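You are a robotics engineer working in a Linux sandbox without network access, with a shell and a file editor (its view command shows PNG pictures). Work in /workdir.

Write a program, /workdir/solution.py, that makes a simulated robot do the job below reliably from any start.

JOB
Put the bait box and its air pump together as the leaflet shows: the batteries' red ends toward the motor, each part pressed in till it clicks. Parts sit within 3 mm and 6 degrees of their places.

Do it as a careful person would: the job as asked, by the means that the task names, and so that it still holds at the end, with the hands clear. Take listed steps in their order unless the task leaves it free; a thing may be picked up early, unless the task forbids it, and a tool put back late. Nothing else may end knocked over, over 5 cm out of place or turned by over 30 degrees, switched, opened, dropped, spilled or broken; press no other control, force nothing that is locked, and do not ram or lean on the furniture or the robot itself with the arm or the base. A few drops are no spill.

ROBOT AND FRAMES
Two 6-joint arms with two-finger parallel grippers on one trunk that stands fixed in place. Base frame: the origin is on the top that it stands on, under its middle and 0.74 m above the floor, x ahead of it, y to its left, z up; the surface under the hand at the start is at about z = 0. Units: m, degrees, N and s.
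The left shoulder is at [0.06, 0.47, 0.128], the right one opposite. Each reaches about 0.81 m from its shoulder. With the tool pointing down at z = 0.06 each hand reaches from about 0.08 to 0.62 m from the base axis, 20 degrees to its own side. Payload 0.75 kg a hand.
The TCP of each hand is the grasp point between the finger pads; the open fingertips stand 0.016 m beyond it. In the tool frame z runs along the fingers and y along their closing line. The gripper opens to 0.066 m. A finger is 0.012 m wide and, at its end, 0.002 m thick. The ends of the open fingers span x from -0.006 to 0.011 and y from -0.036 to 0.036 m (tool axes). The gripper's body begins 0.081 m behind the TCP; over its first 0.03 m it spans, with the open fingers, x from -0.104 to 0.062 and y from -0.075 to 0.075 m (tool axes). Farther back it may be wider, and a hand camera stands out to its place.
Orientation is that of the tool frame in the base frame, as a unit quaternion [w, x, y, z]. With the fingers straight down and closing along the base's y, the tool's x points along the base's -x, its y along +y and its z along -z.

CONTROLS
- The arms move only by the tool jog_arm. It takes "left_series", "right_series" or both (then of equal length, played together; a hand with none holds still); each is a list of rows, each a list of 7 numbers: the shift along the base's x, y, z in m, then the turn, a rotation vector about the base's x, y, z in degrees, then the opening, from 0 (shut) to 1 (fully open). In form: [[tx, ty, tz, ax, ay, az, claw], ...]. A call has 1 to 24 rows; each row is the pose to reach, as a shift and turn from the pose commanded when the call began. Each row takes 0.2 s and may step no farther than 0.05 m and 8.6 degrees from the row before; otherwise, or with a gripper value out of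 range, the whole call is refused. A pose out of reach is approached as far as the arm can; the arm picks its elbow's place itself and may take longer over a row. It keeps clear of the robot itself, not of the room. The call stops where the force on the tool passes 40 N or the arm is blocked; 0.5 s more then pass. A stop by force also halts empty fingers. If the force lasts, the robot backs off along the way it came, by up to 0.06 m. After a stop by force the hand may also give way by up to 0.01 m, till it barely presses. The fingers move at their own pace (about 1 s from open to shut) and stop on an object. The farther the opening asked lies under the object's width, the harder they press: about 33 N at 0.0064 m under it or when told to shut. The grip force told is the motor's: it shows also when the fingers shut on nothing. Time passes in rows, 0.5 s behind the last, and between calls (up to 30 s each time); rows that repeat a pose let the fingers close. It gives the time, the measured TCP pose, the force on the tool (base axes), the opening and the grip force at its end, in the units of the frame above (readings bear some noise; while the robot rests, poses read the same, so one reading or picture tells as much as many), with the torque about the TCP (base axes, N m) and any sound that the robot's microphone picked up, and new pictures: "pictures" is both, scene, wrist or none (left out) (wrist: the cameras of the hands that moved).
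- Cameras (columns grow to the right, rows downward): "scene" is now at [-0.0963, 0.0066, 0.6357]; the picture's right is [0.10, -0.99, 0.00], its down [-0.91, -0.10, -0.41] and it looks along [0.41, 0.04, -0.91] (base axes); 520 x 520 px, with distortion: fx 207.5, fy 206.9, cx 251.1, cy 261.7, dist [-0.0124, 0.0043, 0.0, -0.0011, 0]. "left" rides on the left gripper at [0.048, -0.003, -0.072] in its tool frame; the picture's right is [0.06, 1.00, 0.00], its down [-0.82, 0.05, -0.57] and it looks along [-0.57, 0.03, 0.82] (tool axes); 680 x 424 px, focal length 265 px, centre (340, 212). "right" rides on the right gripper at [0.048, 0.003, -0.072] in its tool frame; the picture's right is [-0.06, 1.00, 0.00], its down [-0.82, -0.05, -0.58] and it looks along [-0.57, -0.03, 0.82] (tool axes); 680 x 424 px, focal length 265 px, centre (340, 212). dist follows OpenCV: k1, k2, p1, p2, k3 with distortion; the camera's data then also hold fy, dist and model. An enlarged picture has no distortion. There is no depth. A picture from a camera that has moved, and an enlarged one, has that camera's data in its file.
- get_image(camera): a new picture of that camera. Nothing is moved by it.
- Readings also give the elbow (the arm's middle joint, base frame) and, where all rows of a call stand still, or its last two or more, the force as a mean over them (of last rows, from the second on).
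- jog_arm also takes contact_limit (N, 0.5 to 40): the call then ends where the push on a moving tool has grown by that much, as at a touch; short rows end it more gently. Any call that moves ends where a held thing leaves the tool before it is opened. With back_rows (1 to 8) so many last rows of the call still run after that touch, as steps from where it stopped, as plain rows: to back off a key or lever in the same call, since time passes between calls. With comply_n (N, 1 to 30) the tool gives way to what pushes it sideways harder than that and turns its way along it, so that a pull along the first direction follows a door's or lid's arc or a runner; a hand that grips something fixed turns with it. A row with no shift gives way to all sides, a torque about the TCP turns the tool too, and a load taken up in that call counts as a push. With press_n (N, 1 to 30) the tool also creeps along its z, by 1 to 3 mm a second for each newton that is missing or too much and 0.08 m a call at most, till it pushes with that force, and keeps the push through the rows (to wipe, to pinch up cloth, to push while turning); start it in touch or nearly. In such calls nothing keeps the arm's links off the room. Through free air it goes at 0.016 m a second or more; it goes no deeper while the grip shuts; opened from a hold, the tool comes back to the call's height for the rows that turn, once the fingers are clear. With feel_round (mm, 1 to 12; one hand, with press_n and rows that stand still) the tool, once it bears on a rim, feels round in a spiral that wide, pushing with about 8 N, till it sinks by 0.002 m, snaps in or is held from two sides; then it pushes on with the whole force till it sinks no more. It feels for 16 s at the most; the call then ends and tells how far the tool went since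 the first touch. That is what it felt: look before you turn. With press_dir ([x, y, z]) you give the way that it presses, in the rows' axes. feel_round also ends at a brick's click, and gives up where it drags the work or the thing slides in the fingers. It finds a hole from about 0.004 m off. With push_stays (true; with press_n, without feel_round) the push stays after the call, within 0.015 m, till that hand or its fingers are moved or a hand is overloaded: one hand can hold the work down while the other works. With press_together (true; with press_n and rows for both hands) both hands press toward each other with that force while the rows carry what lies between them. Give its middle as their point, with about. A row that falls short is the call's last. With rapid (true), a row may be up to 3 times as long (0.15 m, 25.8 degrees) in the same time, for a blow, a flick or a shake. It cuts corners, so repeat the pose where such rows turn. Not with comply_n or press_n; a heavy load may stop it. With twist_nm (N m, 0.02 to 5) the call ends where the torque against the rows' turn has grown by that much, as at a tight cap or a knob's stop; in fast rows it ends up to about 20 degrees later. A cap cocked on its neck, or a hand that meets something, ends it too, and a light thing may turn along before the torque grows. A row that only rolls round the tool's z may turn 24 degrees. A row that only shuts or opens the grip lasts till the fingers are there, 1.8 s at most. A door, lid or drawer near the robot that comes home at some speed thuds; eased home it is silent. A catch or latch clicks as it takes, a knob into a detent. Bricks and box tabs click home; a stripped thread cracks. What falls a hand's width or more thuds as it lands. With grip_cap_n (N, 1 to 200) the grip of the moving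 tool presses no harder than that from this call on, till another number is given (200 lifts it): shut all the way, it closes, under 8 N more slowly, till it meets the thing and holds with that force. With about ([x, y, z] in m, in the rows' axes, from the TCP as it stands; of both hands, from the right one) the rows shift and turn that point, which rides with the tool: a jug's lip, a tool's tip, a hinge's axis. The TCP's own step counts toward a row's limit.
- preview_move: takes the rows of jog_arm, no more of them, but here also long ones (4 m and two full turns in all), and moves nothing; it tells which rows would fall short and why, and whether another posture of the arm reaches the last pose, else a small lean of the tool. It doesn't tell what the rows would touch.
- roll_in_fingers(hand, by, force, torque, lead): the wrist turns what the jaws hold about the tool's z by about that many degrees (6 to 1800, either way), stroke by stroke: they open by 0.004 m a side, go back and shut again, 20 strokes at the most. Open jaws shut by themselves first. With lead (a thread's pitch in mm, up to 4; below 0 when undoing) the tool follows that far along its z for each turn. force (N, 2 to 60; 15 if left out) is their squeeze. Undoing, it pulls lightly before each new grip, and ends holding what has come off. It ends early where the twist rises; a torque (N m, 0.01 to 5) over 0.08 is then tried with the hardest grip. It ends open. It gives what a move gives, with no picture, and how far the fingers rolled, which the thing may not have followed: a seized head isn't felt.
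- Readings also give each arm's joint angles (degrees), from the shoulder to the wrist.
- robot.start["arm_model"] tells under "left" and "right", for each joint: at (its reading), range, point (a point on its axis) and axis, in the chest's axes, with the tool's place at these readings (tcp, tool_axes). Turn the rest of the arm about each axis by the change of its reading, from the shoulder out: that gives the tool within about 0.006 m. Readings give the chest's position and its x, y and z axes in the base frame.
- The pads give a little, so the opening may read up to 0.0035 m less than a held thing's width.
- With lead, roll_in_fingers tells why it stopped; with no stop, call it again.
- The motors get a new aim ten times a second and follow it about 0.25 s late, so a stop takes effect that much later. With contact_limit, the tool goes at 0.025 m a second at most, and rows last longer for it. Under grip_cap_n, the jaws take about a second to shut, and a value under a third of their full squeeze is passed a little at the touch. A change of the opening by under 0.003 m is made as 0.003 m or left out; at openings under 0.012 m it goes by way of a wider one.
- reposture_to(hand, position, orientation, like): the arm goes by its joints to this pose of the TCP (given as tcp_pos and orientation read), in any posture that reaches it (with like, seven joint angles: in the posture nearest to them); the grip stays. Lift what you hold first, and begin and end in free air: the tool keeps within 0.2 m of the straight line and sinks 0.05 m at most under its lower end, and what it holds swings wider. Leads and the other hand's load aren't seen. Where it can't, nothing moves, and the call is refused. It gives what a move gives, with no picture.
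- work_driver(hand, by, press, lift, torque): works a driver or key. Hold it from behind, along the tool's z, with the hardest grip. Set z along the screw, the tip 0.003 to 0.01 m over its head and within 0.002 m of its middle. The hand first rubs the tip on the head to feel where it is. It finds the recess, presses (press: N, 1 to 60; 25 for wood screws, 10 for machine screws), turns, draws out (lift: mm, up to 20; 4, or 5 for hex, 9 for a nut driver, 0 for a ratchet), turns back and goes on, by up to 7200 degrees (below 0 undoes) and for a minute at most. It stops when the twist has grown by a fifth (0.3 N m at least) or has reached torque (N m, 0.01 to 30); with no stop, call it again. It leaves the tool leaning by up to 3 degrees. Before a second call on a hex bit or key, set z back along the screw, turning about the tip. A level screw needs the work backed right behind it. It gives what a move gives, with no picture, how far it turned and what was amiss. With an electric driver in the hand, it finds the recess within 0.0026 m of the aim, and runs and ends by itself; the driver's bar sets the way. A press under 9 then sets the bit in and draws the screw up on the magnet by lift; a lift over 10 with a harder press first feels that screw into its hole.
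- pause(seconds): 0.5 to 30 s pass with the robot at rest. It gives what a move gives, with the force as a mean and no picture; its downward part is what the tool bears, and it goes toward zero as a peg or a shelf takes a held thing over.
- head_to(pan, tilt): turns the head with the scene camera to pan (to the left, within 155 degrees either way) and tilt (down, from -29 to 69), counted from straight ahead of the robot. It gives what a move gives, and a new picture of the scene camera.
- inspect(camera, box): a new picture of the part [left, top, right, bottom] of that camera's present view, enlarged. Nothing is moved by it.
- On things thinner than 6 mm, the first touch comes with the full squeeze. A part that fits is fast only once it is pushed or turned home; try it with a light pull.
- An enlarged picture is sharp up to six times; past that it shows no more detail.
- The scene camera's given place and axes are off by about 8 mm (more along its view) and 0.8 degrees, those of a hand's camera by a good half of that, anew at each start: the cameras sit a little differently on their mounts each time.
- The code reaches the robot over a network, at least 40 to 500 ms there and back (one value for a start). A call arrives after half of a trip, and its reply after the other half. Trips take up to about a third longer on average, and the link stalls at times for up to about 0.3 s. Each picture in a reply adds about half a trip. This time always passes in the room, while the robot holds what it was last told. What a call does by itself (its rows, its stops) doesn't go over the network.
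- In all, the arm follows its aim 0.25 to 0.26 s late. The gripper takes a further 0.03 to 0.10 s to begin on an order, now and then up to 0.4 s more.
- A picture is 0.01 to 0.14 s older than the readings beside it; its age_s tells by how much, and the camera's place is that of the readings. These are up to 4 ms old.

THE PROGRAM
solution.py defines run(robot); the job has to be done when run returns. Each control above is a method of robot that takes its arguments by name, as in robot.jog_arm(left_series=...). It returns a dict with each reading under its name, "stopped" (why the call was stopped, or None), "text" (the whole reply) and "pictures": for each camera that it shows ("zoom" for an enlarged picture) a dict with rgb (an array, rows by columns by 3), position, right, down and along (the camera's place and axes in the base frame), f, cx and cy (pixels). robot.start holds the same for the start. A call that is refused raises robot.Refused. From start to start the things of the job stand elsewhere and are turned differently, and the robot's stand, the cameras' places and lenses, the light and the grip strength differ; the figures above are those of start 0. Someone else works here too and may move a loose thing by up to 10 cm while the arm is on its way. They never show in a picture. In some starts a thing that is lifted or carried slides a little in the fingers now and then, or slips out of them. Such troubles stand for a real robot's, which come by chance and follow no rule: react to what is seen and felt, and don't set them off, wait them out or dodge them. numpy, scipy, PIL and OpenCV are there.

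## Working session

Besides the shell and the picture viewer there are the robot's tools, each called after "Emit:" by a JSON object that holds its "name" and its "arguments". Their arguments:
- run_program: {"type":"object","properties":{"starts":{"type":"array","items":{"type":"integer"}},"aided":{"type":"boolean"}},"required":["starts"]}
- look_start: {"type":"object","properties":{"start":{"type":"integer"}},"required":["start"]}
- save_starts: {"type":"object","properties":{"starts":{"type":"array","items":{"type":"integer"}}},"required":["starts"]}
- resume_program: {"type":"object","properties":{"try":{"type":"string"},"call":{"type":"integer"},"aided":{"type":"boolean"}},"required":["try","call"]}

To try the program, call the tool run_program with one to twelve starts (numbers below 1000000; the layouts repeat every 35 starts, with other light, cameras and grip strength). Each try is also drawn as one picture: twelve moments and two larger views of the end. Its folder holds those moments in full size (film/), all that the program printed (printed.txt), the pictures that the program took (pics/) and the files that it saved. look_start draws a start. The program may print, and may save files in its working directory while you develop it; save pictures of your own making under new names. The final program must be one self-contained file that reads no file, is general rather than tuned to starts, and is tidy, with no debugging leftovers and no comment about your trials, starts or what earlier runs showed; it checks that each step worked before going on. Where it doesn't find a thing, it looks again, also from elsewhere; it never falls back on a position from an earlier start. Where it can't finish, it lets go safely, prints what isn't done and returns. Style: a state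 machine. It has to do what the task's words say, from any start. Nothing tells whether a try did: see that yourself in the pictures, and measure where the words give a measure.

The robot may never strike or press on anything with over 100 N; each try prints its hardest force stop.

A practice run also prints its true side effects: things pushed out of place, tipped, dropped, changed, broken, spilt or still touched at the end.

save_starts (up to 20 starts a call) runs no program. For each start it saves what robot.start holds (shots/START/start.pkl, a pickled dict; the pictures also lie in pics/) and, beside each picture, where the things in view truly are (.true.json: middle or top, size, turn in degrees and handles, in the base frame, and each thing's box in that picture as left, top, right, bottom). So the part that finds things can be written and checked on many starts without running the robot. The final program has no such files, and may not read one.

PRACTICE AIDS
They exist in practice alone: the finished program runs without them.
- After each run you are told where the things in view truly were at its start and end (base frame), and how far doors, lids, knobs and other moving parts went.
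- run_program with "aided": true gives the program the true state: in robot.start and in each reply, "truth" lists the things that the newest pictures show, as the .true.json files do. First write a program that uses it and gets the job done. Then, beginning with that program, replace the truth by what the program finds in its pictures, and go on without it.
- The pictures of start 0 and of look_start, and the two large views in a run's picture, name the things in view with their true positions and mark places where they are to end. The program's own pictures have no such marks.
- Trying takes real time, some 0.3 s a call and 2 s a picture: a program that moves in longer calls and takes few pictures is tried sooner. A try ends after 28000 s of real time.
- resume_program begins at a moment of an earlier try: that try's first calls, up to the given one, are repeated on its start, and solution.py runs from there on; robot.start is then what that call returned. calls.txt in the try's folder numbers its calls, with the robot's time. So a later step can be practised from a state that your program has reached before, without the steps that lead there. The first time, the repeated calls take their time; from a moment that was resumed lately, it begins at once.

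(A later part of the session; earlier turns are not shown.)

```bash
cd /workdir && cat src/f_arm.py src/h_find.py
```

```text
# ---------------------------------------------------------------- the robot

OPEN = 0.066
UNEXPLAINED = spread(0.7 * MM, 0.2 * DEG)
SHAKEN = spread(3 * MM, 1 * DEG)
AS_LENGTH = np.array([1, 1, 1, 0.2, 0.2, 0.2])
PLAY = np.array([0.09, 0.62, 0.28, 0.15, 0.16, 0.14]) * DEG
STIFFNESS = np.array([350, 350, 350, 55, 55, 55])
SINK_STEP = 2 * MM


class Trouble(Exception):
    """A step did not go as planned."""


class OutOfReach(Trouble):
    """A move was not begun, because the robot foresaw that it would fall short."""


def quaternion_pose(position, wxyz):
    return pose(position, Rotation.from_quat(np.roll(wxyz, -1)).as_matrix())


class Arm:
    """One arm with its gripper and camera. Goals are true poses; the belief turns them into readings."""

    def __init__(self, rig, side):
        self.rig, self.side, start = rig, side, rig.robot.start
        self.kinematics = Kinematics(start['arm_model'][side], np.array(start['chest position']))
        doubts = [spread(2.5 * MM, (0.4 + 0.6 * Z) * DEG)]
        doubts += [spread(0.3 * MM, (0.1 + offset * axis) * DEG)
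                   for offset, axis in zip((0.6, 0.6, 3.5, 3.5, 3.5), Kinematics.AXES[1:])]
        self.joints = []
        for place, doubt in zip(self.kinematics.places, doubts):
            self.joints.append(Link(rig.belief, self.joints[-1] if self.joints else None, place, doubt))
        self.tool = Link(rig.belief, self.joints[-1], pose(), UNEXPLAINED)
        self.reading = quaternion_pose(self.read('tcp_pos'), self.read('orientation'))
        mount = inverse(self.reading) @ camera_frame(start['pictures'][side])
        self.camera = Camera(rig.belief, self.tool, mount, spread(3.5 * MM, 0.5 * DEG))
        self.opening, self.load, self.angles = OPEN, None, None
        self.slack, self.strain, self.shunned = 0 * PLAY, 0 * PLAY, []
        self.track()

    def read(self, name):
        return self.rig.readings[f'{self.side}_{name}']

    def track(self):
        """Follow the readings. What the joint errors don't explain is forgotten as the hand moves on."""
        reading = quaternion_pose(self.read('tcp_pos'), self.read('orientation'))
        memory = np.exp(-norm(difference(reading, self.reading) * AS_LENGTH) / 0.15)
        self.reading, self.angles = reading, self.kinematics.solve(reading)[0]
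        for joint, axis, angle in zip(self.joints, Kinematics.AXES, self.angles):
            joint.motion = pose(axes=turn(axis * angle))
        self.tool.place = nudged(pose(), memory * difference(self.tool.place, pose()))
        self.tool.fade(memory)
        self.tool.loosen((1 - memory ** 2) * UNEXPLAINED)

    def links_at(self, angles):
        """The true frames of the links at these joint readings."""
        return chain([joint.place for joint in self.joints], angles)

    def fingers(self, opening=None):
        opening = self.read('grip_width') if opening is None else opening
        return [Finger(side, opening) for side in (1, -1)]

    def bodies(self):
        """A rough model of the arm, for what it hides in a picture."""
        width = self.read('grip_width') / MM / 2
        fingers = [block(ROBOT, xs, (side * width, side * (width + thick)), zs) for side in (1, -1)
                   for xs, thick, zs in (((-8, 12), 7, (-4, 16)), ((-18, 18), 16, (-30, -4)), ((-28, 30), 27, (-76, -30)))]
        hand = Body('hand', [*HAND, *fingers, block(ROBOT, (-112, -55), (-26, 26), (-138, -81))], self.tool.frame)
        beam = [block(ROBOT, (-45, 45), (-45, 45), (-40, 335))]
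        return [hand, *(Body('arm', beam, self.joints[k].frame) for k in (1, 2))]

    def posture_for(self, goal):
        """The joint readings at which the tool truly is at the goal."""
        reading = goal
        for _ in range(4):
            reading = reading @ inverse(self.links_at(self.kinematics.solve(reading)[0])[-1] @ self.tool.place) @ goal
        return self.kinematics.solve(reading)[0]

    def rows(self, frames, origin):
        """Rows of a jog, whose rotation vectors run on past a half turn."""
        steps = np.array([difference(frame, origin) for frame in frames])
        for before, vector in zip(steps[:, 3:], steps[1:, 3:]):
            vector[:] = min(vector, vector - 2 * np.pi * unit(vector), key=lambda choice: norm(choice - before))
        return [[*map(float, step / (1, 1, 1, DEG, DEG, DEG)), self.opening / OPEN] for step in steps]

    def drive(self, postures, push=None):
        """Pass through joint postures, taking up each joint's play wherever it turns round.

        With a push, the soft joints are wound up so that the tool bears straight down with that force.
        """
        frames, last = [self.kinematics.tool(self.angles + self.slack + self.strain)], self.angles
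        for posture in postures:
            self.slack, last = np.clip(self.slack + 5 * (posture - last), -PLAY, PLAY), posture
            command = posture + self.slack - (push or 0) * self.kinematics.levers(posture) / STIFFNESS
            frames += line(frames[-1], self.kinematics.tool(command), 0.045, 8 * DEG)
        for first in range(1, len(frames), 20):
            reply = self.rig.call('jog_arm', **{f'{self.side}_series': self.rows(frames[first:first + 20], frames[first - 1])})
            if reply['stopped'] or 'out of reach' in reply['text']:
                self.slack, self.strain = 0 * PLAY, 0 * PLAY
                raise Trouble(f'the {self.side} arm {reply["stopped"] or "fell short"}')
        self.strain = 0 * PLAY if push is None else command - self.angles - self.slack

    def reaches(self, postures):
        """Whether the robot would let the arm pass through these postures."""
        picks = np.unique(np.linspace(0, len(postures) - 1, 24).astype(int))
        rows = self.rows([self.kinematics.tool(postures[k]) for k in picks], self.reading)
        return 'fall short' not in self.rig.call('preview_move', **{f'{self.side}_series': rows})['text']

    def move(self, goal, pace=0.02):
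        """Go along a straight line."""
        frames = line(self.reading, self.kinematics.tool(self.posture_for(goal)), pace, 5 * DEG)
        self.drive(self.kinematics.solve(np.array(frames))[0])

    def settle(self, goal, sideways=0.6 * MM, upright=2 * MM, angle=0.5 * DEG):
        """Work against the joints' friction till the hand is at the goal."""
        for _ in range(7):
            error = difference(goal, self.tool.frame)
            if norm(error[:2]) < sideways and abs(error[2]) < upright and norm(error[3:]) < angle:
                return
            self.move(goal, pace=0.012)
            if goal[2, 3] < self.tool.frame[2, 3] - 3 * MM and self.read('force')[2] > 15:
                raise Trouble(f'the {self.side} hand met something')

    def sink(self, goal, limit, beyond=0.0):
        """Go down the vertical through the goal, pushing harder where held up, and unload again.

        It ends at a click, at the limit of force, or that far beyond the goal; it tells whether it clicked.
        """
        push, clicks = 0.0, self.rig.clicks
        for _ in range(120):
            height = self.tool.frame[2, 3] - goal[2, 3]
            if self.rig.clicks > clicks or height < -beyond or push > limit + 2 or self.read('force')[2] > 36:
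                break
            self.drive([self.posture_for(shifted(goal, (height - SINK_STEP) * Z))], min(push, limit))
            missing = self.tool.frame[2, 3] - goal[2, 3] - height + SINK_STEP
            push = max(push + min(1.3 * missing / (self.kinematics.levers(self.angles) ** 2 / STIFFNESS).sum(), 3.5), 0)
        self.drive([self.angles] * 2)
        return self.rig.clicks > clicks

    def grip(self, opening):
        self.opening = float(np.clip(opening, 0, OPEN))
        self.drive([self.angles])


class Rig:
    """The robot, its latest readings and the belief."""

    def __init__(self, robot):
        self.robot, self.readings, self.belief = robot, dict(robot.start), Belief()
        self.arms = [Arm(self, side) for side in ('left', 'right')]
        self.scene = Camera(self.belief, None, pose(), spread(0, 0))
        self.clicks = 0

    def call(self, control, **arguments):
        try:
            reply = getattr(self.robot, control)(**arguments)
        except self.robot.Refused as refusal:
            raise Trouble(f'{control} was refused: {refusal}') from refusal
        self.readings.update(reply)
        self.clicks += any(sound in str(reply.get('heard')) for sound in ('snap', 'click'))
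        for arm in self.arms:
            arm.track()
        return reply

    def turn_head(self, pan, tilt):
        picture = self.call('head_to', pan=pan, tilt=tilt)['pictures']['scene']
        self.scene.hang(None, camera_frame(picture), spread(10 * MM, 0.8 * DEG))
        self.overview = View(picture, self.scene)
        self.overview.balance()

    def hand_view(self, arm):
        view = View(self.call('get_image', camera=arm.side)['pictures'][arm.side], arm.camera)
        view.robot = [body for other in self.arms if other is not arm for body in other.bodies()]
        for finger in arm.fingers():
            for hull in finger.hulls:
                view.mask(carry(arm.tool.frame, hull))
        return view

    def scene_view(self, points, margin=8):
        """An enlarged scene picture that covers these points."""
        self.overview.frame = self.scene.frame
        pixels, size = self.overview.project(points)[0], self.overview.size
        half = np.clip(np.ptp(pixels, axis=0).max() / 2 + margin, size.min() / 12, size.min() / 2)
        centre = np.clip((pixels.min(0) + pixels.max(0)) / 2, half, size - half)
        box = [int(value) for value in np.r_[centre - half, centre + half]]
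        view = View(self.call('inspect', camera='scene', box=box)['pictures']['zoom'], self.scene)
        view.robot = [body for arm in self.arms for body in arm.bodies()]
        return view

    def measure(self, link, body, view, others, share=0.6, search=True, again=True):
        """Fit a body that rides on a link to a view, and learn from the fit if it is a good one.

        Returns whether the body is there, or None if the view shows too little of it to tell.
        """
        view.frame, pivot = view.camera.frame, body.frame[:3, 3]
        slopes = link.slopes(pivot) - view.camera.slopes(pivot)
        covariance = slopes @ self.belief.covariance @ slopes.T + spread(0.2 * MM, 0.12 * DEG)
        covariance[:3, :3] += np.outer(pivot - view.eye, pivot - view.eye) * 0.005 ** 2
        edges = visible_edges(view, [body], others)
        if len(edges.points) < 8:
            return None
        doubt = np.mean(norm(edges.slopes(pivot) @ np.linalg.cholesky(covariance)) / edges.projected()[2])
        needed = 0.02 + 6 * doubt * search
        if edges.extent * share < needed:
            return None
        prior = np.linalg.inv(covariance)
        result = fit([body], body.frame, prior, [view], others, search)
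        step = difference(result.frame, body.frame)
        surprising = step @ prior @ step > 30
        if result.share < share or result.length < needed:
            return False
        if surprising and again and result.share > 0.88 and result.length > 0.2:
            for arm in self.arms:
                arm.tool.loosen(SHAKEN)
            return self.measure(link, body, view, others, share, search, again=False)
        if surprising:
            return False
        if again and norm(step * AS_LENGTH) > 0.012:
            # After a long step the slopes are out of date: learn from the view only when they have been taken anew.
            self.belief.correct(slopes, prior, step, 0 * result.evidence)
            return self.measure(link, body.at(link.frame), view, others, share, search, again=False)
        self.belief.correct(slopes, prior, step, result.evidence)
        view.frame = view.camera.frame
        return True


# ---------------------------------------------------------------- finding things by colour and shape

LEVELS = {PALE: (0.6, 1.2, 1.8), DARK: (1.2,)}
ROUGHLY = spread((6 * MM, 6 * MM, 8 * MM), (1 * DEG, 1 * DEG, 8 * DEG))


def bulk(body):
    return max(body.solids, key=lambda solid: solid.half.prod())


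class Search:
    """Looks for a group of bodies in a view by sliding drawings of it over the patches of its main colour.

    The bodies are given in the frame of the first; the rests are the poses it may have, but for its place on the table.
    """

    def __init__(self, view, bodies, rests, others):
        self.view, self.bodies, self.rests, self.others = view, bodies, rests, others
        self.main = bulk(bodies[0])
        self.height = carry(rests[0], self.main.frame[:3, 3])[2]
        self.stride = int(np.clip(np.median(self.main.half) * view.focal / max(view.eye[2], 0.15) / 14, 2, 6))
        self.pixels = view.grid(self.stride)
        self.logs = view.logs[self.pixels[..., 1], self.pixels[..., 0]]
        self.free = self.unexplained()

    def unexplained(self):
        """Where in the picture no known thing could hide the bodies or be taken for them."""
        view, key = self.view, self.main.colour
        rays = view.rays(self.pixels)
        depth, colour = (a.reshape(rays.shape[:2]) for a in cast([*self.others, *view.robot], view.eye, rays.reshape(-1, 3)))
        above = view.eye[2] + np.minimum(depth, 9) * rays[..., 2] > self.height + self.main.half.min()
        taken = np.isin(colour, [key, ROBOT] if key in VIVID else [PALE, DARK, ROBOT]) | (above & (colour != NOTHING))
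        taken = cv2.dilate(np.uint8(taken), None, iterations=1 if key in VIVID else 12 // self.stride)
        return view.over_table(self.pixels, self.height * (key in VIVID)) & (taken == 0)

    def maps(self, level):
        """For each telling colour of the bodies: 1 where it shows, -1 where it doesn't, 0 where that is unknown."""
        levels = {solid.colour: 0 for body in self.bodies for solid in body.solids if solid.colour in VIVID}
        levels[self.main.colour] = level
        return {colour: np.float32(np.sign(tint(self.logs, colour) - least) * self.free) for colour, least in levels.items()}

    def patches(self, shown):
        """The middles and the bounds of the largest patches."""
        closed = cv2.morphologyEx(np.uint8(shown > 0), cv2.MORPH_CLOSE, None)
        stats, middles = (table[1:] for table in cv2.connectedComponentsWithStats(closed)[2:])
        depths = self.view.project(self.view.at_height(middles * self.stride, self.height))[1]
        areas = stats[:, 4] * (self.stride * depths / self.view.focal) ** 2
        return [(middles[k] * self.stride, (stats[k, :2], stats[k, :2] + stats[k, 2:4])) for k in np.argsort(-areas)[:4]
                if areas[k] > 0.8 * np.sort(self.main.half)[1:].prod() and stats[k, 4] > 20]

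    def slide(self, frame, pixel, maps, bounds):
        """Draw the bodies at a pixel and slide the drawing over a patch; gives the best score and its pixel."""
        bodies = [body.at(self.placed(frame, pixel) @ body.frame) for body in self.bodies]
        outline = self.view.project(np.vstack([body.corners() for body in bodies]))[0] / self.stride
        first, last = np.floor(outline.min(0)).astype(int) - 4, np.ceil(outline.max(0)).astype(int) + 5
        if (last - first).max() > 250:
            return -1, pixel
        rays = self.view.rays(self.view.grid(self.stride, first, last))
        drawn = cast(bodies, self.view.eye, rays.reshape(-1, 3))[1].reshape(rays.shape[:2])
        ring = cv2.dilate(np.uint8(drawn == self.main.colour), None, iterations=3) & (drawn == NOTHING)
        corner, end = bounds[0] - (last - first), bounds[1] + (last - first)

        def overlap(image, drawing):
            part = cv2.warpAffine(np.float32(image), np.c_[np.eye(2), -corner], tuple(map(int, end - corner)))
            return cv2.matchTemplate(part, np.float32(drawing), cv2.TM_CCORR)

        def mean(total, drawing):
            return total / np.maximum(overlap(self.free, drawing), drawing.sum() / 2 + 1)

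        within = sum(overlap(shown, drawn == colour) for colour, shown in maps.items())
        scores = (mean(within, np.isin(drawn, list(maps))) - mean(overlap(maps[self.main.colour], ring), ring)) / 2
        _, score, _, place = cv2.minMaxLoc(scores)
        return score, pixel + (corner + place - first) * self.stride

    def placed(self, frame, pixel):
        centre = carry(frame, self.main.frame[:3, 3])
        return shifted(frame, self.view.at_height(pixel, centre[2]) - centre)

    def sightings(self):
        """The likeliest poses with their scores, best first."""
        result = []
        for maps in map(self.maps, LEVELS.get(self.main.colour, (0,))):
            for middle, bounds in self.patches(maps[self.main.colour]):
                trials = [(0, middle, rest) for rest in self.rests]
                for count in (12, 6, 4):
                    trials = [(*self.slide(rest, pixel, maps, bounds), rest) for _, pixel, rest in trials]
                    trials = sorted(trials, key=lambda trial: -trial[0])[:count]
                result += [(score, self.placed(rest, pixel)) for score, pixel, rest in trials]
        return sorted(result, key=lambda sighting: -sighting[0])[:16]

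    def best(self, share=0.7):
        """The resting pose whose outline fits best, or None if too small a share of it fits."""
        best, merit, ranked = None, 0, self.sightings()
        least = 0.08 if self.main.colour in VIVID else 0.18
        for score, frame in ranked:
            if score > max(0.65 * share, ranked[0][0] - 0.15):
                first, *riders = [body.at(frame @ body.frame) for body in self.bodies]
                result = fit([first], frame, np.linalg.inv(ROUGHLY), [self.view], self.others + riders)
                if result.share > share and result.length > least and result.share + score > merit:
                    pixel = self.view.project(carry(result.frame, self.main.frame[:3, 3]))[0]
                    best = self.placed(pose(axes=turn(difference(result.frame, frame)[5] * Z)) @ frame, pixel)
                    merit = result.share + score
        return best


def likeliest(score, frames, shift, rotation):
    """The frame that scores best, found by scattering ever finer trials round the best ones so far."""
    random = np.random.default_rng(0)
    for width in (1, 0.7, 0.5, 0.35, 0.25, 0.1):
        frames = np.repeat(frames[np.argsort(-score(frames))[:40]], 50, axis=0)
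        frames[1:, :3, 3] += width * shift * random.normal(size=(1999, 3))
        turns = Rotation.from_rotvec(width * rotation * random.normal(size=(1999, 3)))
        frames[1:, :3, :3] = turns.as_matrix() @ frames[1:, :3, :3]
    return frames[score(frames).argmax()]


def probe(view, image, points, beyond=0.0):
    """The values of an image of the view's size where these points lie."""
    pixels = view.project(points)[0]
    columns, rows = np.moveaxis(np.clip(np.rint(pixels), 0, view.size - 1).astype(int), -1, 0)
    return np.where(view.shows(pixels), image[rows, columns], beyond)


def find_leaflet(view):
    """The leaflet is where a line along its lower rim is pale, and a line just outside it is wood."""
    board = SHAPES['leaflet'][0]
    rim = [(x, -1) for x in np.linspace(-1, 1, 21)] + [(x, z) for x in (-1, 1) for z in np.linspace(-0.9, -0.4, 6)]
    inner, outer = (carry(board.frame, [(x, -1, z) for x, z in rim] * (board.half + margin * (1 - Y)))
                    for margin in (-5 * MM, 7 * MM))
    pale, wood = (cv2.GaussianBlur(soft(2 * tint(view.logs, colour)), (0, 0), 1) for colour in (PALE, WOOD))

    def score(frames):
        return (probe(view, pale - wood, carry(frames, inner)) + probe(view, wood, carry(frames, outer))).mean(-1)

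    grid = itertools.product(np.arange(0.35, 0.7, 0.008), np.arange(-0.2, 0.2, 0.015), range(-114, -65, 3))
    frames = np.array([pose((x, y, 0), turn(yaw * DEG * Z)) for x, y, yaw in grid])
    return likeliest(score, frames, 8 * MM * (1 - Z), 2 * DEG * Z)


def blue_rays(view):
    """For each of the largest blue patches: the points along its ray where the pipe's stone might be."""
    blue = (tint(view.logs, BLUE) > 0) & view.over_table(view.grid(1))
    stats, middles = (table[1:] for table in cv2.connectedComponentsWithStats(np.uint8(blue))[2:])
    heights = np.arange(0.005, 0.17, 0.002)[:, None]
    return [view.at_height(middles[k], heights) for k in np.argsort(-stats[:, 4])[:3] if stats[k, 4] > 60]


def near_pale(view, depth, others):
    """An image that is one on pale pixels and fades beside them; one half where other things could be the cause."""
    rays = view.rays(view.grid(4))
    colours = cast([*others, *view.robot], view.eye, rays.reshape(-1, 3))[1].reshape(rays.shape[:2])
    unknown = cv2.dilate(np.uint8(np.isin(colours, [PALE, DARK, WOOD, ROBOT])), None, iterations=2)
    unknown = (cv2.resize(unknown, view.rgb.shape[1::-1]) > 0) | ~view.over_table(view.grid(1))
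    gaps = cv2.distanceTransform(np.uint8((tint(view.logs, PALE) < 0.3) | unknown), cv2.DIST_L2, 3)
    return np.where(unknown, 0.5, np.exp(-gaps * depth / view.focal / 0.012))


def find_fallen_pipe(views, ray, others):
    """The pipe in any attitude: its stone is where the ray looks blue in the second view, the rest on pale pixels."""
    blue = probe(views[1], cv2.GaussianBlur(soft(2 * tint(views[1].logs, BLUE)), (0, 0), 4), ray)
    if blue.max() < 0.3:
        return None
    stone = ray[blue.argmax()]
    images = [near_pale(view, view.project(stone)[1], others) for view in views]
    spine = np.array([*((0, 0, z) for z in range(25, 120, 15)), *((0, y, 121) for y in range(0, 70, 8)), (0, 66, 105)])

    def score(frames):
        points = carry(frames, spine * MM)
        seen = sum(probe(view, image, points, 0.5) for view, image in zip(views, images))
        return (seen + 100 * np.minimum(points[..., 2], 0)).mean(-1) - (norm(frames[:, :3, 3] - stone) / 0.03) ** 2

    frames = np.array([pose(stone, axes) for axes in Rotation.random(20000, 0).as_matrix()])
    middle = likeliest(score, frames, 3 * MM, 6 * DEG) @ pose((0, 0.02, 0.088))
    mount = pose((0, -0.02, -0.1))
    prior = np.linalg.inv(spread(4 * MM, 5 * DEG))
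    result = fit([Body('pipe', SHAPES['pipe'], middle @ mount)], middle, prior, views, others)
    return result.frame @ mount if result.share > 0.72 and result.length > 0.3 else None
```

```bash
cd /workdir && cat src/g_plan.py; cat ex/hook.py
```

```text
# ---------------------------------------------------------------- holds and seats, in mm

PAD = np.array([3, 0, 8]) * MM
STAND_OFF = pose(-0.07 * Z)
LEANS = (0, 15, -15, 30, -30, 42, -42)
HAND_POINTS, HAND_CORNERS = Body('hand', HAND).shell(0.02), Body('hand', HAND).corners()


def hand_balls(*openings):
    """Centres and radii of balls that cover the hand with its fingers at these openings, in the tool's frame."""
    fingers = np.vstack([Finger(side, opening).shell() for side in (1, -1) for opening in openings])
    return np.vstack([np.c_[fingers, np.zeros(len(fingers))], np.c_[HAND_POINTS, np.full(len(HAND_POINTS), 0.006)]])


@dataclass(eq=False)
class Hold:
    """The tool's pose in a part's frame, the width between the fingers, and how far they open to come and go."""
    frame: np.ndarray
    width: float
    opening: float
    lift: float = 0.045
    toll: float = 0.0

    def __post_init__(self):
        self.balls = hand_balls(self.width, self.opening)


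def holds(pad, closing, width, leans=LEANS, towards=-Z, spare=20, **rest):
    """Holds with the pads at a point, leaned about the closing line, with the hand either way round."""
    result = []
    for lean, side in itertools.product(leans, (1, -1)):
        fingers = turn(lean * DEG * closing) @ towards
        axes = np.c_[np.cross(side * closing, fingers), side * closing, fingers]
        frame = pose(np.array(pad) * MM - axes @ PAD, axes)
        result.append(Hold(frame, width * MM, min((width + spare) * MM, OPEN), **rest))
    return result


def presses(x, y, z, yaws=range(0, 180, 30), opening=0):
    """Holds with the fingertips on a spot."""
    return [hold for yaw in yaws for hold in holds((x, y, z + 8), turn(yaw * DEG * Z) @ Y, opening, LEANS[:3], spare=0)]


def seats(x, y, z, yaws=(0,)):
    return np.array([pose(np.array([x, y, z]) * MM, turn(yaw * DEG * Z)) for yaw in yaws])


HOLDS = {
    'box': holds((0, 66, 70), Y, 8) + holds((0, -66, 70), Y, 8),
    'lid': holds((10, -14, 26), X, 12),
    'pump': holds((54, 0, 28), Y, 40) + holds((61, 11, 41), X, 42, (-33, -39, -45, -51, -57))
            + holds((48, 8, 22), Z, 44, (0, 20, -20), towards=-Y),
    'battery': holds((0, 0, 0), Y, 26) + holds((0, 0, 0), X, 50, toll=0.5),
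    'cover': holds((0, 0, 20), Y, 40),
    'pipe': holds((0, 58, 132), X, 14, lift=0.08)
            + [hold for side in (1, -1) for hold in (
                *holds((3.5 * side, 0, 96), side * Y, 6, (35, 45, 55, 90, 125, 135, 145), lift=0.08, toll=5),
                *holds((3.5 * side, 0, 60), side * Y, 6, (55, 90, 125), toll=5),
                *holds((3 * side, 0, 12), side * Y, 16, (55, 90, 125), toll=5),
                *holds((3 * side, 15, 133), Z, 14, (0, 20, -20, 45, -45), towards=-side * X, toll=1),
                *holds((3 * side, 64, 126), Z, 28, (0, 30, -30), towards=-side * X, toll=2))],
    'plug': [hold for yaw in range(0, 180, 30) for hold in holds((0, 0, 22), turn(yaw * DEG * Z) @ X, 21.5, LEANS[:5])],
}
PRESSES = {'lid': presses(10, -6, 38), 'pump': presses(3, 0, 10), 'battery': presses(0, 0, 12.4, [0], opening=8),
           'cover': presses(0, 0, 33.5), 'pipe': presses(0, 66, 140), 'plug': presses(0, 0, 29)}
SEATS = {
    'lid': ('box', [seats(0, 0, 78, (0, 180))]),
    'pump': ('lid', [seats(0, 38, 14)]),
    'battery': ('pump', [seats(5.5, 0, 23), seats(-49.5, 0, 23)]),
    'cover': ('pump', [seats(-22, 0, 10, (0, 180))]),
    'pipe': ('pump', [seats(61, -66, -68)]),
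    'plug': ('lid', [seats(-52, -26, 6, range(0, 360, 30))]),
}
IN_STAND = pose(0.0088 * Z, turn(-3 * DEG * X))
RESTS = {'pump': [pose(), pose(0.02 * Z, turn(90 * DEG * X))], 'battery': [pose(0.013 * Z)],
         'pipe': [*(pose((-0.08 * side, 0, 0.008), turn(side * 90 * DEG * Y)) for side in (1, -1)),
                  pose(0.14 * Z, turn(np.pi * Y))]}
RELAY, HOPELESS = 2.0, 50.0
GRAZE = 3 * MM  # how much lower than the top of the table a fingertip may be aimed
SHRUG = np.array([0, -1, 0, 0, 1, 0]) * DEG
LOW_THINGS = Body('low things', [block(OTHER, (-100, 800), (-600, 600), (-40, 40))])
RELAY_GRID = np.arange(0.12, 0.46, 0.05), np.arange(-0.33, 0.34, 0.055), range(0, 360, 30)
SITE_GRID = np.arange(0.15, 0.33, 0.025), np.arange(-0.15, 0.11, 0.025), range(0, 180, 15)


# ---------------------------------------------------------------- planning

def clearance(points, radii, bodies, table=True, ample=0.04):
    """The least gap, up to an ample one, that balls round the points of each row leave to the table and the bodies."""
    flat, reach = points.reshape(-1, 3), ample + np.max(radii)
    x, y, z = flat.T.copy()
    gaps = z + GRAZE if table else np.full(len(flat), reach)
    for body in bodies:
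        low, high = body.corners().min(0) - reach, body.corners().max(0) + reach
        near = np.nonzero((x > low[0]) & (x < high[0]) & (y > low[1]) & (y < high[1]) & (z < high[2]))[0]
        if len(near):
            gaps[near] = np.minimum(gaps[near], body.distance(flat[near]))
    return np.minimum((gaps.reshape(points.shape[:-1]) - radii).min(-1), ample)


def arm_clearance(arm, tools, balls, bodies):
    """The gap that the forearm, and balls that ride on the tool, leave at each tool pose."""
    elbows, wrists = arm.kinematics.forearm(tools)
    forearm = np.stack([elbows + share * (wrists - elbows) for share in np.linspace(0.4, 1, 5)], -2)
    return np.minimum(clearance(carry(tools, balls[..., :3]), balls[..., 3], bodies), clearance(forearm, 0.045, bodies))


def strain(arm, tools):
    """How awkward these tool poses are for an arm; infinite where it can't take them."""
    angles, spare = arm.kinematics.solve(tools)
    low, high = arm.kinematics.limits.T
    room = np.minimum(angles - low, high - angles) / DEG - (5, 5, 0, 14, 9, 14)
    lean = np.arccos(np.clip(-tools[..., 2, 2], -1, 1)) / DEG
    cost = (lean / 35) ** 2 + (np.maximum(0.07 - spare, 0) / 0.035) ** 2 + (angles[..., 3] / (70 * DEG)) ** 2
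    cost += (np.maximum(1 - room / 12, 0) ** 2).sum(-1) + (np.maximum(40 - angles[..., 4] / DEG, 0) / 15) ** 2
    for frame, toll in arm.shunned:
        near = (norm(tools[..., :3, 3] - frame[:3, 3]) < 0.03) & ((tools[..., :3, :3] * frame[:3, :3]).sum((-1, -2)) > 2.95)
        cost += np.where(near, toll, 0)
    able = (spare > 0.012) & (room > 0).all(-1) & (angles[..., 4] > 15 * DEG) & (np.abs(angles[..., 3]) < 100 * DEG)
    return np.where(able & (lean < 62) & (np.abs(tools[..., 2, 1]) < 0.35), cost, np.inf)


def effort(arms, choices, frames, bodies=()):
    """The cost of taking or setting down a part, indexed by arm, by the part's pose and by hold.

    It covers the hand in touch, standing off and lifted, and how near it comes to any bodies given.
    """
    tools = np.array(frames)[:, None] @ np.array([hold.frame for hold in choices])
    stations = np.array([tools, tools @ STAND_OFF, np.array([pose(hold.lift * Z) for hold in choices]) @ tools])
    costs = np.array([strain(arm, stations).max(0) for arm in arms]) + [hold.toll for hold in choices]
    costs[:, (tools[..., 2, :3] @ HAND_CORNERS.T).min(-1) + tools[..., 2, 3] < 0.007] = np.inf
    for arm, table in zip(arms, costs) if bodies else ():
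        able = np.nonzero(np.isfinite(table))
        if len(able[0]):
            balls = np.array([hold.balls for hold in choices])[able[1]]
            gaps = arm_clearance(arm, stations[:, able[0], able[1]], balls, bodies).min(0)
            table[able] += np.where(gaps > 0.001, (np.maximum(0.012 - gaps, 0) / 0.008) ** 2, np.inf)
    return costs


@dataclass
class Transfer:
    """One arm carries a part to a goal in one hold."""
    cost: float = np.inf
    arm: Arm = None
    hold: Hold = None
    goal: np.ndarray = None


def cheapest(arms, choices, costs, goals):
    a, g, h = np.unravel_index(costs.argmin(), costs.shape)
    return Transfer(costs[a, g, h], arms[a], choices[h], goals[g]) if np.isfinite(costs.min()) else Transfer()


def free_places(name, bodies, xs, ys, yaws):
    """Resting poses of a part on a grid that leave a gap to all bodies, and a cost for narrow gaps."""
    frames = np.array([pose((x, y, 0), turn(yaw * DEG * Z)) @ rest
                       for x, y, yaw, rest in itertools.product(xs, ys, yaws, RESTS.get(name, [pose()]))]).reshape(-1, 4, 4)
    shell = Body(name, SHAPES[name]).shell(0.03)
    gaps = clearance(carry(frames, shell), 0, bodies, table=False, ample=0.06)
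    return frames[gaps > 0.015], ((0.06 - gaps[gaps > 0.015]) / 0.025) ** 2


def relay_costs(there, tolls, finish):
    """By arm, place and hold: the cost of setting a part down and going on from there, in up to three more holds."""
    for _ in range(3):
        costs = there + ((there + finish).min((0, 2)) + tolls + RELAY)[:, None]
        finish = np.minimum(finish, costs.min(1, keepdims=True, initial=np.inf) + RELAY)
    return costs


def next_transfer(arms, name, source, goals, bodies):
    """The transfer that brings a part to one of its goals or, if that is easier, to a place on the way."""
    choices = HOLDS[name]
    take, put = (effort(arms, choices, frames, bodies) for frames in ([source], goals))
    direct = cheapest(arms, choices, take + put, goals)
    if direct.cost < take.min() + put.min() + RELAY + 1 or np.isinf(take.min() + put.min()):
        return direct
    places, tolls = free_places(name, bodies, *RELAY_GRID)
    finish = put.min(1, keepdims=True)
    rough = relay_costs(effort(arms, choices, places), tolls, finish)
    ranks = np.argsort(rough, axis=1)[:, :6]
    likely = np.unique(ranks[np.isfinite(np.take_along_axis(rough, ranks, 1))])
    if not len(likely):
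        return direct
    costs = relay_costs(effort(arms, choices, places[likely], bodies), tolls[likely], finish)
    return min(direct, cheapest(arms, choices, take + costs, places[likely]), key=lambda transfer: transfer.cost)


def seats_on(lids, name, slot=0):
    """The poses that a part may end in, for each pose that the lid may end in."""
    if name == 'lid':
        return lids[:, None]
    parent, slots = SEATS[name]
    return seats_on(lids, parent)[:, :1] @ slots[slot]


def outlook(arms, lids, parts):
    """For each pose that the lid might end in, a rough cost of bringing the parts there."""
    total = np.zeros(len(lids))
    for part in parts:
        choices, goals = HOLDS[part.name], np.swapaxes(seats_on(lids, part.name), 0, 1)[:2]
        take = effort(arms, choices, [part.frame])
        put = np.min([effort(arms, choices, frames) for frames in goals], 0)
        by_relay = np.inf if part.name == 'pipe' else put.min((0, 2)) + RELAY + 2
        total += np.minimum(np.minimum((take + put).min((0, 2)), by_relay), HOPELESS)
        if part.name not in ('lid', 'pipe'):
            grip = carry(part.frame, choices[0].frame[:3, 3])
            local = np.einsum('kji,kj->ki', lids[:, :3, :3], grip - lids[:, :3, 3])
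            total += (np.maximum(0.11 - SHAPES['box'][0].distance(local * (1, 1, 0)), 0) / 0.035) ** 2
    return total


def rehearsal(arms, lid, parts, others):
    """The full cost of bringing the parts, in their order, to a lid that ends at this pose."""
    built, total = [Body('box', SHAPES['box'], shifted(lid, -lid[2, 3] * Z))], 0
    for k, part in enumerate(parts):
        goals = seats_on(lid[None], part.name, sum(body.name == part.name for body in built))[0]
        total += min(next_transfer(arms, part.name, part.frame, goals, [*others, *built, *parts[k + 1:]]).cost, HOPELESS)
        built.append(part.at(goals[0]))
    return total


def best_site(arms, box, parts, others, movable):
    """Where the box should stand for the work: a transfer, which has no arm if it can stay, and the lid's seat."""
    bodies = [*parts, *others]
    places, tolls = free_places('box', bodies, *SITE_GRID)
    places, tolls = np.concatenate([[box], places]), np.r_[0, tolls + 5 + 4 * norm(places[:, :3, 3] - box[:3, 3])]
    lid_seats = SEATS['lid'][1][0]
    costs = np.array([tolls + outlook(arms, places @ seat, parts) for seat in lid_seats])
    take = effort(arms, HOLDS['box'], [box], bodies)
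    tried = []
    for side, k in zip(*np.unravel_index(np.argsort(costs, axis=None), costs.shape)):
        lid, transfer = places[k] @ lid_seats[side], Transfer(0, goal=box)
        if len(tried) > 7 or any(cost < costs[side, k] + 12 for cost, *_ in tried):
            break
        if k and (not movable or any(norm(difference(lid, other) * AS_LENGTH) < 0.05 for *_, other in tried)):
            continue
        if k:
            goals = places[k] @ seats(0, 0, 0, (0, 180))
            transfer = cheapest(arms, HOLDS['box'], take + effort(arms, HOLDS['box'], goals, bodies), goals)
        if transfer.cost < 5:
            tried.append((tolls[k] + rehearsal(arms, lid, parts, others), transfer, lid))
    _, transfer, lid = min(tried, key=lambda trial: trial[0])
    return transfer, inverse(transfer.goal) @ lid


def spaced(arm, corners):
    """Postures along straight lines in joint space, about one row of a jog apart."""
    postures = []
    for first, last in zip(corners, corners[1:]):
        tools = [arm.links_at(first + share * (last - first))[-1] for share in np.linspace(0, 1, 9)]
        steps = np.array([difference(after, before) for before, after in zip(tools, tools[1:])])
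        count = int(8 * max(norm(steps[:, :3]).max() / 0.03, norm(steps[:, 3:]).max() / (6.5 * DEG)) + 0.98)
        postures += [first + (last - first) * (k + 1) / count for k in range(count)]
    return postures or [corners[-1]]


def ways_up(arm, angles):
    """Ways that lead up from a posture, straight at first and then from the shoulder, each with its height."""
    low, high = arm.kinematics.limits.T
    for rise, shrug in ((0, 0), (0, 8), (0, 18), (0, 32), (0.06, 0), (0.06, 18), (0.12, 0), (0.12, 18)):
        above, spare = arm.kinematics.solve(shifted(arm.kinematics.tool(angles), rise * Z))
        if spare > 0.03 or not rise:
            corners = np.clip([above, above + shrug * SHRUG], np.minimum(low + 0.1, angles), np.maximum(high - 0.1, angles))
            yield rise + 0.006 * shrug, [angles, *corners]


def route(arm, goal, bodies):
    """Postures that bring the tool to the goal, going as high as it takes to keep clear."""
    balls = hand_balls(arm.read('grip_width'))
    if arm.load:
        balls = np.vstack([balls, np.pad(arm.load.body.at(arm.load.place).shell(), ((0, 0), (0, 1)))])

    def gaps(tools):
        return np.array([arm_clearance(arm, np.array(tools), balls, group) for group in (bodies, [LOW_THINGS])]).T

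    end_gaps, best, best_slack = gaps([arm.tool.frame, goal]), None, -np.inf
    pairs = itertools.product(ways_up(arm, arm.angles), ways_up(arm, arm.posture_for(goal)))
    for (_, out), (_, back) in sorted(pairs, key=lambda pair: pair[0][0] + pair[1][0]):
        postures = spaced(arm, out + back[::-1])
        ramp = 0.004 * np.arange(len(postures))[:, None]
        need = np.minimum(0.03, np.minimum(end_gaps[0] + ramp, end_gaps[1] + ramp[::-1]))
        found = gaps([arm.links_at(angles)[-1] for angles in postures])
        slack = ((found - need) / (np.maximum(need, 0) + 0.01)).min()
        if slack > best_slack:
            best, best_slack = postures, slack
        if slack > -0.12:
            break
    return best


# ===== development hooks
import pickle, time, builtins, traceback
np.set_printoptions(precision=2, suppress=True, linewidth=220)
U = np.r_[[MM] * 3, [DEG] * 3]
NAMES = {'bait box': 'box', 'bait box lid': 'lid', 'air pump': 'pump', 'battery': 'battery', 'battery cover': 'cover', 'air pipe': 'pipe', 'hatch plug': 'plug'}
DEV = dict(n=0, calls=0, truth=None, notes=[])
def log(*a):
    with open('log.txt', 'a') as f: builtins.print(*a, file=f)
def print(*a):
    log(*a); builtins.print(*a)
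def rest(name, t):
    c = np.array(t['centre']); R = turn(t['yaw'] * DEG * Z)
    if name == 'pump': R = R @ turn(90 * DEG * X); return pose(c - R @ [0, 0, 0.0275], R)
    if name == 'battery': return pose(c, R)
    if name == 'pipe': R = R @ turn(-3 * DEG * X); return pose(c - R @ [0, 0.0325, 0.07], R)
    return pose(c * [1, 1, 0], R)
def overlay(view, bodies, others=()):
    im = view.rgb.copy()
    for b in bodies:
        e = visible_edges(view, [b], [o for o in [*bodies, *others] if o is not b])
        if len(e.points) == 0: continue
        pix, out, sc = e.projected(); off, s = e.candidates(5)
        ok = ((np.abs(off) < 2.2 * np.hypot(.5, .2 * MM * sc)[:, None]) & (s > .15)).any(1)
        for p, k in zip(pix, ok): cv2.circle(im, tuple(np.rint(p * 8).astype(int)), 8, (0, 255, 255) if k else (255, 0, 255), -1, cv2.LINE_AA, 3)
    return im
_fit = fit
def fit(bodies, frame, prior, *a, **k):
    r = _fit(bodies, frame, prior, *a, **k); d = difference(r.frame, frame)
    DEV['fit'] = '%.2f/%d d%.1f,%.1f x%d' % (r.share, r.length / MM, norm(d[:3]) / MM, norm(d[3:]) / DEG, d @ prior @ d); return r
_measure = Rig.measure
def measure(self, link, body, *a, **k):
    r = _measure(self, link, body, *a, **k)
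    if k.get('again') is False: DEV['notes'].append('AGAIN')
    elif r is not None: DEV['notes'].append('%s%s %s' % ('' if r else 'NO-', body.name[:4], DEV['fit']))
    return r
Rig.measure = measure
def dump(self, view):
    DEV['n'] += 1; view.frame = view.camera.frame
    cam = next((a.side for a in self.rig.arms if a.camera is view.camera), 'scene')
    log('  look %d %s:' % (DEV['n'], cam), '; '.join(DEV['notes'])); DEV['notes'] = []
    shown = [t for t in self.things if t.root.found]
    cv2.imwrite('o%03d.jpg' % DEV['n'], overlay(view, [t.body for t in shown], FIXTURES)[..., ::-1], [1, 88])
    pickle.dump(dict(rgb=cv2.imencode('.png', view.rgb)[1], focal=view.focal, centre=view.centre, frame=view.frame, masked=cv2.imencode('.png', view.masked)[1], cam=cam, things=[(t.name, t.frame) for t in shown],
                     tools={a.side: (a.tool.frame, a.read('grip_width')) for a in self.rig.arms}, robot=[(b.name, b.frame) for b in view.robot], truth=DEV['truth']), open('o%03d.pkl' % DEV['n'], 'wb'))
_study = Cell.study
def study(self, view, *a, **k):
    fits = _study(self, view, *a, **k); dump(self, view); return fits
Cell.study = study
_call = Rig.call
def call(self, control, **arguments):
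    reply = _call(self, control, **arguments); DEV['calls'] += 1
    if reply.get('truth'): DEV['truth'] = reply['truth']
    extra = {k: v for k, v in reply.items() if k not in self.robot.start and k not in ('truth',) and 'allow a turn' not in k and 'mean force' not in k}
    opts = {k: v for k, v in arguments.items() if not k.endswith('_series') and k not in ('camera', 'box')}
    if control == 'jog_arm' and (extra or reply['stopped'] or opts):
        side = 'left' if 'left_series' in arguments else 'right'
        log('  call %d t%.0f' % (DEV['calls'], reply['clock']), {k: np.round(v, 2).tolist() for k, v in opts.items()}, 'stopped:', reply['stopped'], extra, 'F', reply[side + '_force'], 'w', reply[side + '_grip_width'])
    return reply
Rig.call = call
_settle = Arm.settle
def settle(self, goal, *a, **k):
    n = DEV['calls']; e0 = difference(self.tool.frame, goal) / U; r = _settle(self, goal, *a, **k)
    log('  settle', DEV['calls'] - n, e0.round(1), '->', (difference(self.tool.frame, goal) / U).round(1)); return r
Arm.settle = settle
_drive = Arm.drive
def drive(self, postures, push=None):
    r = _drive(self, postures, push)
    if DEV.get('sink') is not None: log('    push', None if push is None else round(push, 1), (difference(self.tool.frame, DEV['sink']) / U).round(1), self.read('force'), self.read('grip_width'))
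    return r
Arm.drive = drive
_sink = Arm.sink
def sink(self, goal, *a, **k):
    DEV['sink'] = goal
    try: return _sink(self, goal, *a, **k)
    finally: DEV['sink'] = None
Arm.sink = sink
def show_truth():
    log('  TRUTH', '; '.join('%s %s y%d t%d' % (t['name'], np.round(np.array(t['centre']) / MM).astype(int), t['yaw'], t['tilt']) for t in DEV['truth'] or [] if t['name'] in NAMES))

def fmt(f): return '%s/%s' % (np.round(f[:3, 3] / MM).astype(int), np.round(turn_vector(f[:3, :3]) / DEG).astype(int))
_locate = Cell.locate
def locate(self, thing, view, *a, **k):
    t0 = time.time(); r = _locate(self, thing, view, *a, **k)
    log('  locate', thing.name, thing.found and fmt(thing.frame), '%.1fs' % (time.time() - t0)); 
    if thing.found or thing.name in DEV.setdefault('once', set()): dump(self, view)
    if thing.found: DEV.setdefault('once', set()).add(thing.name)
    return r
Cell.locate = locate
_refit = Cell.refit
def refit(self, part, view, *a):
    f = part.frame; r = _refit(self, part, view, *a); log('  refit', part.name, r, (difference(part.frame, f) / U).round(1)); dump(self, view); DEV['story'].append('refit' + '-+'[bool(r)]); return r
Cell.refit = refit
DEV['story'] = []
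_watch = Job.watch
def watch(self, *a, **k):
    r = _watch(self, *a, **k); s, t = misfit(self.part, self.target)
    log('  misfit', (s / MM).round(1), (t / DEG).round(1), 'in hand', (difference(inverse(self.part.place), self.hold.frame) / U).round(1), 'w', self.arm.read('grip_width')); return r
Job.watch = watch
_draw = Job.note_catch
def note_catch(self, *a):
    s, t = misfit(self.part, self.target); DEV['story'].append('catch%d' % round(s[2] / MM)); return _draw(self, *a)
Job.note_catch = note_catch
def wrap(name):
    method = getattr(Job, name)
    def wrapped(self):
        what = self.part.name if self.part else ''
        log('==', name.upper(), what, self.arm.side if self.arm else '', 'call', DEV['calls'], 't %.0f' % self.rig.readings['clock'], ('dodge %s' % (best_dodge(self.catches) / U[[0, 1, 5]])) if name == 'insert' and self.catches else '')
        if name == 'take':
            log('  hold', HOLDS[what].index(self.hold), 'from', fmt(self.part.frame), 'to', fmt(self.goal), 'seat' if self.part.seat is not None else 'table')
            DEV['story'].append('| %s(%s%d)' % (what, self.arm.side[0], HOLDS[what].index(self.hold)))
        elif name not in ('choose', 'carry', 'check', 'survey', 'insert', 'push'): DEV['story'].append(name)
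        try: state = method(self)
        except Trouble as e:
            log('  TROUBLE', e); DEV['story'].append('!%s!' % str(e)[:70]); raise
        if name == 'check':
            s, t = misfit(self.part, self.target); log('  checked', self.part.seated, self.rig.clicks > self.clicks, (s / MM).round(1), (t / DEG).round(1))
        if name in ('check', 'set_down', 'search', 'survey'): show_truth()
        return state
    setattr(Job, name, wrapped)
for _state in State:
    if _state is not State.DONE: wrap(_state.name.lower())
def run(robot):
    job = Job(robot)
    try: job.run()
    except Exception: print(traceback.format_exc()[-1500:])
    print(' '.join(k + ('' if n < 2 else 'x%d' % n) for k, n in ((k, len(list(g))) for k, g in itertools.groupby(DEV['story'])))[-900:], 'calls', DEV['calls'])
```

```bash
cd /workdir && cat ex/lg.sh; grep -n "== " runs/023_start71/log.txt | sed -n '/pipe/p' | head -60
```

```text
#!/bin/bash
# usage: lg.sh run_dir 'pattern' nth lines [looks]
L=runs/$1/log.txt; n=$(grep -n "$2" $L | sed -n "${3}p" | cut -d: -f1)
tail -n +$n $L | { if [ -z "$5" ]; then grep -v "^  look"; else cat; fi; } | cut -c1-${W:-170} | awk '/^    push/{if($2!="None")p=$0; c++; next} {if(c){print p " (" c ")"; c=0} print}' | head -$4
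398:== TAKE pipe right call 448 t 498 
408:== CARRY pipe right call 469 t 522 
412:== INSERT pipe right call 473 t 526 
429:== INSERT pipe right call 494 t 543 
451:== RECOVER pipe right call 521 t 566 
452:== CARRY pipe right call 522 t 571 
458:== INSERT pipe right call 526 t 572 
472:== INSERT pipe right call 544 t 587 
492:== RECOVER pipe right call 562 t 602 
493:== CARRY pipe right call 563 t 607 
495:== RECOVER pipe right call 563 t 607 
496:== CARRY pipe right call 564 t 608 
498:== RECOVER pipe right call 564 t 608 
499:== CARRY pipe right call 565 t 609 
501:== RECOVER pipe right call 565 t 609 
502:== SET_DOWN pipe right call 565 t 609 
553:== CHOOSE pipe right call 613 t 651 
554:== SEARCH pipe right call 613 t 651 
573:== CHOOSE pipe right call 624 t 671 
574:== TAKE pipe left call 624 t 671 
585:== RECOVER pipe left call 632 t 686 
586:== SEARCH pipe left call 634 t 690 
592:== CHECK pipe left call 635 t 690 
597:== PRESS pipe left call 637 t 690 
620:== CHECK pipe left call 669 t 728 
625:== CHOOSE pipe left call 671 t 728 
```

```bash
cd /workdir && sed -n 398,500p runs/023_start71/log.txt | grep -v "^    push" | cut -c1-220
```

```text
== TAKE pipe right call 448 t 498 
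  hold 11 from [ 278 -310    8]/[ -2   2 -76] to [324  12  24]/[  0   0 -12] seat
  look 125 scene: pipe 0.93/231 d0.6,0.1 x0
  look 126 right: box 0.96/92 d2.1,0.2 x1; lid 0.97/124 d1.7,0.1 x5; pipe 0.98/216 d0.8,0.2 x1
  look 127 scene: pipe 0.97/231 d1.0,0.1 x0
  look 128 right: box 0.94/68 d1.2,0.1 x1; pipe 0.82/146 d1.0,0.2 x0
  settle 1 [-8.2 -1.9  7.9 -0.7  0.4  0.1] -> [ 0.5 -0.   0.2 -0.1  0.3 -0.2]
  settle 7 [-11.7  -3.2  15.7  -0.1   0.3  -0.2] -> [ 0.5 -0.9 -4.6 -0.5  0.7 -0.2]
  look 129 scene: pipe 0.92/297 d3.9,1.2 x0
  look 130 right: 
== CARRY pipe right call 469 t 522 
  look 131 scene: box 0.96/272 d0.9,0.0 x0; lid 1.00/666 d0.8,0.0 x0; pump 0.96/158 d0.6,0.0 x0; cove 1.00/375 d1.9,0.1 x0; pipe 0.91/102 d1.5,0.5 x0
  look 132 right: cove 1.00/60 d1.5,0.2 x2
  misfit [ 0.8  2.5 85.6] [-1.7  1.  -0.8] in hand [-0.6  0.5 -3.4 -0.6 -0.1 -0.5] w 0.013
== INSERT pipe right call 473 t 526 
  settle 2 [ 1.5  2.   2.6 -1.5  1.3 -0.8] -> [-0.1  0.2 -0.6  0.1 -0.1 -0.1]
  look 133 scene: box 0.93/262 d0.8,0.0 x0; lid 0.99/647 d0.8,0.0 x0; pump 0.96/156 d0.7,0.1 x0; cove 1.00/371 d1.8,0.1 x0; pipe 0.94/113 d1.2,0.4 x3
  look 134 right: cove 1.00/96 d0.2,0.2 x0
  misfit [-0.9  0.  82.3] [-0.1 -0.3 -0.2] in hand [-0.4  0.7 -3.3 -0.5  0.1 -0.2] w 0.013
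  settle 7 [-0.6  0.   7.3 -0.2 -0.3 -0.2] -> [ 0.6  0.3 -0.9  0.2  0.2  0.1]
  look 135 scene: box 0.95/262 d0.9,0.0 x0; lid 0.99/652 d0.9,0.0 x0; pump 0.97/126 d0.3,0.0 x0; cove 0.98/368 d1.9,0.1 x0; pipe 0.89/116 d1.1,0.6 x0
  look 136 right: cove 1.00/134 d0.5,0.2 x1
  misfit [ 0.4 -2.6 54.3] [ 0.2 -0.  -0.1] in hand [-0.3  1.6 -3.  -1.  -0.  -0.1] w 0.013
== INSERT pipe right call 494 t 543 
  settle 7 [ 0.1 -2.7 30.3  0.2 -0.1 -0.1] -> [ 1.3 -0.6  0.1 -0.  -0.4  0.3]
  look 137 scene: box 0.95/273 d0.8,0.0 x0; lid 1.00/630 d0.8,0.0 x0; pump 0.93/79 d0.4,0.0 x0; cove 0.99/375 d2.4,0.1 x0; pipe 1.00/56 d0.3,0.0 x0
  look 138 right: pump 0.76/46 d0.3,0.0 x0; cove 1.00/76 d0.9,0.1 x1
  misfit [ 1.  -0.2 24.5] [ 0.1 -0.4  0.2] in hand [-0.3  1.5 -3.  -1.  -0.  -0. ] w 0.013
  settle 7 [ 1.  -0.5  8.5 -0.  -0.4  0.2] -> [ 0.7 -1.2 -2.7 -0.5  0.1 -0.5]
  look 139 right: NO-pump 0.75/8 d1.7,0.3 x1; cove 1.00/57 d0.4,0.2 x0
  look 140 scene: box 0.94/266 d0.7,0.2 x0; lid 1.00/600 d0.6,0.0 x0; pump 0.88/43 d0.9,0.0 x0; cove 0.96/360 d1.1,0.0 x0
  refit pipe False [0. 0. 0. 0. 0. 0.]
  look 141 right: 
  refit pipe False [0. 0. 0. 0. 0. 0.]
  look 142 scene: 
  TROUBLE the pipe is not seen in the hand
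== RECOVER pipe right call 521 t 566 
== CARRY pipe right call 522 t 571 
  look 143 scene: box 0.93/259 d0.9,0.0 x0; lid 0.99/621 d1.0,0.0 x0; pump 0.93/144 d0.4,0.1 x0; cove 0.99/373 d2.5,0.0 x0
  look 144 right: 
  refit pipe True [ 4.2  0.4 -2.8  0.9 -2.5 -0.8]
  look 145 scene: pipe 0.89/90 d1.2,0.6 x0
  misfit [-0.6 -2.1 93.4] [ 1.2 -2.2 -0.9] in hand [ 0.3  3.4 -1.4 -2.3  2.2  0.8] w 0.013
== INSERT pipe right call 526 t 572 
  settle 2 [-0.5 -2.2 10.5  0.7 -2.4 -0.9] -> [-0.4 -0.3 -0.6 -0.3 -0.  -0.3]
  look 146 scene: box 0.95/266 d0.9,0.0 x0; lid 0.99/629 d0.9,0.0 x0; pump 0.96/160 d0.5,0.0 x0; cove 1.00/371 d2.2,0.0 x0; pipe 0.88/105 d0.3,0.7 x0
  look 147 right: cove 1.00/64 d0.2,0.1 x0
  misfit [-1.3  1.2 82.1] [-0.9 -0.3 -0.3] in hand [ 0.8  2.  -1.1 -1.7  2.3  0.9] w 0.013
  settle 7 [-0.7  1.2  7.1 -0.9 -0.1 -0.3] -> [ 0.4  0.2  2.5  0.5 -0.1  0.4]
  look 148 scene: box 0.95/262 d1.0,0.0 x0; lid 0.99/649 d0.8,0.0 x0; pump 0.96/139 d0.3,0.0 x0; cove 1.00/378 d2.2,0.0 x0; pipe 0.95/119 d0.5,0.4 x0
  look 149 right: cove 1.00/132 d0.4,0.2 x0
  misfit [ 0.8 -1.2 53. ] [-0.3 -0.   0.2] in hand [ 0.6  2.  -0.9 -1.7  2.2  0.7] w 0.013
== INSERT pipe right call 544 t 587 
  settle 3 [ 0.8 -1.4 28.9 -0.3  0.   0.2] -> [-0.5  0.2  0.2 -0.1  0.1  0.1]
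  look 150 scene: box 0.95/273 d0.9,0.0 x0; lid 0.99/660 d0.7,0.0 x0; pump 1.00/87 d0.1,0.0 x0; cove 0.93/347 d1.5,0.0 x0; pipe 1.00/81 d0.5,0.2 x0
  look 151 right: cove 1.00/86 d0.1,0.1 x0
  misfit [-0.7  0.2 24.5] [-0.1 -0.  -0. ] in hand [ 0.7  2.1 -1.2 -1.7  2.2  0.8] w 0.013
  settle 4 [-0.6  0.2  8.5 -0.1 -0.  -0. ] -> [ 0.1 -0.4 -0.5 -0.3  0.1  0.1]
  look 152 scene: box 0.95/244 d1.5,0.7 x1; lid 0.99/603 d0.8,0.0 x0; pump 1.00/75 d0.5,0.0 x0; cove 0.94/354 d1.1,0.0 x0
  look 153 right: NO-pump 0.50/26 d0.2,0.0 x0; cove 1.00/55 d0.9,0.1 x0
  refit pipe False [0. 0. 0. 0. 0. 0.]
  look 154 scene: 
  refit pipe False [0. 0. 0. 0. 0. 0.]
  look 155 right: 
  TROUBLE the pipe is not seen in the hand
== RECOVER pipe right call 562 t 602 
== CARRY pipe right call 563 t 607 
  TROUBLE there is no place to lay the pipe down
== RECOVER pipe right call 563 t 607 
== CARRY pipe right call 564 t 608 
  TROUBLE there is no place to lay the pipe down
== RECOVER pipe right call 564 t 608 
== CARRY pipe right call 565 t 609 
  TROUBLE there is no place to lay the pipe down
```

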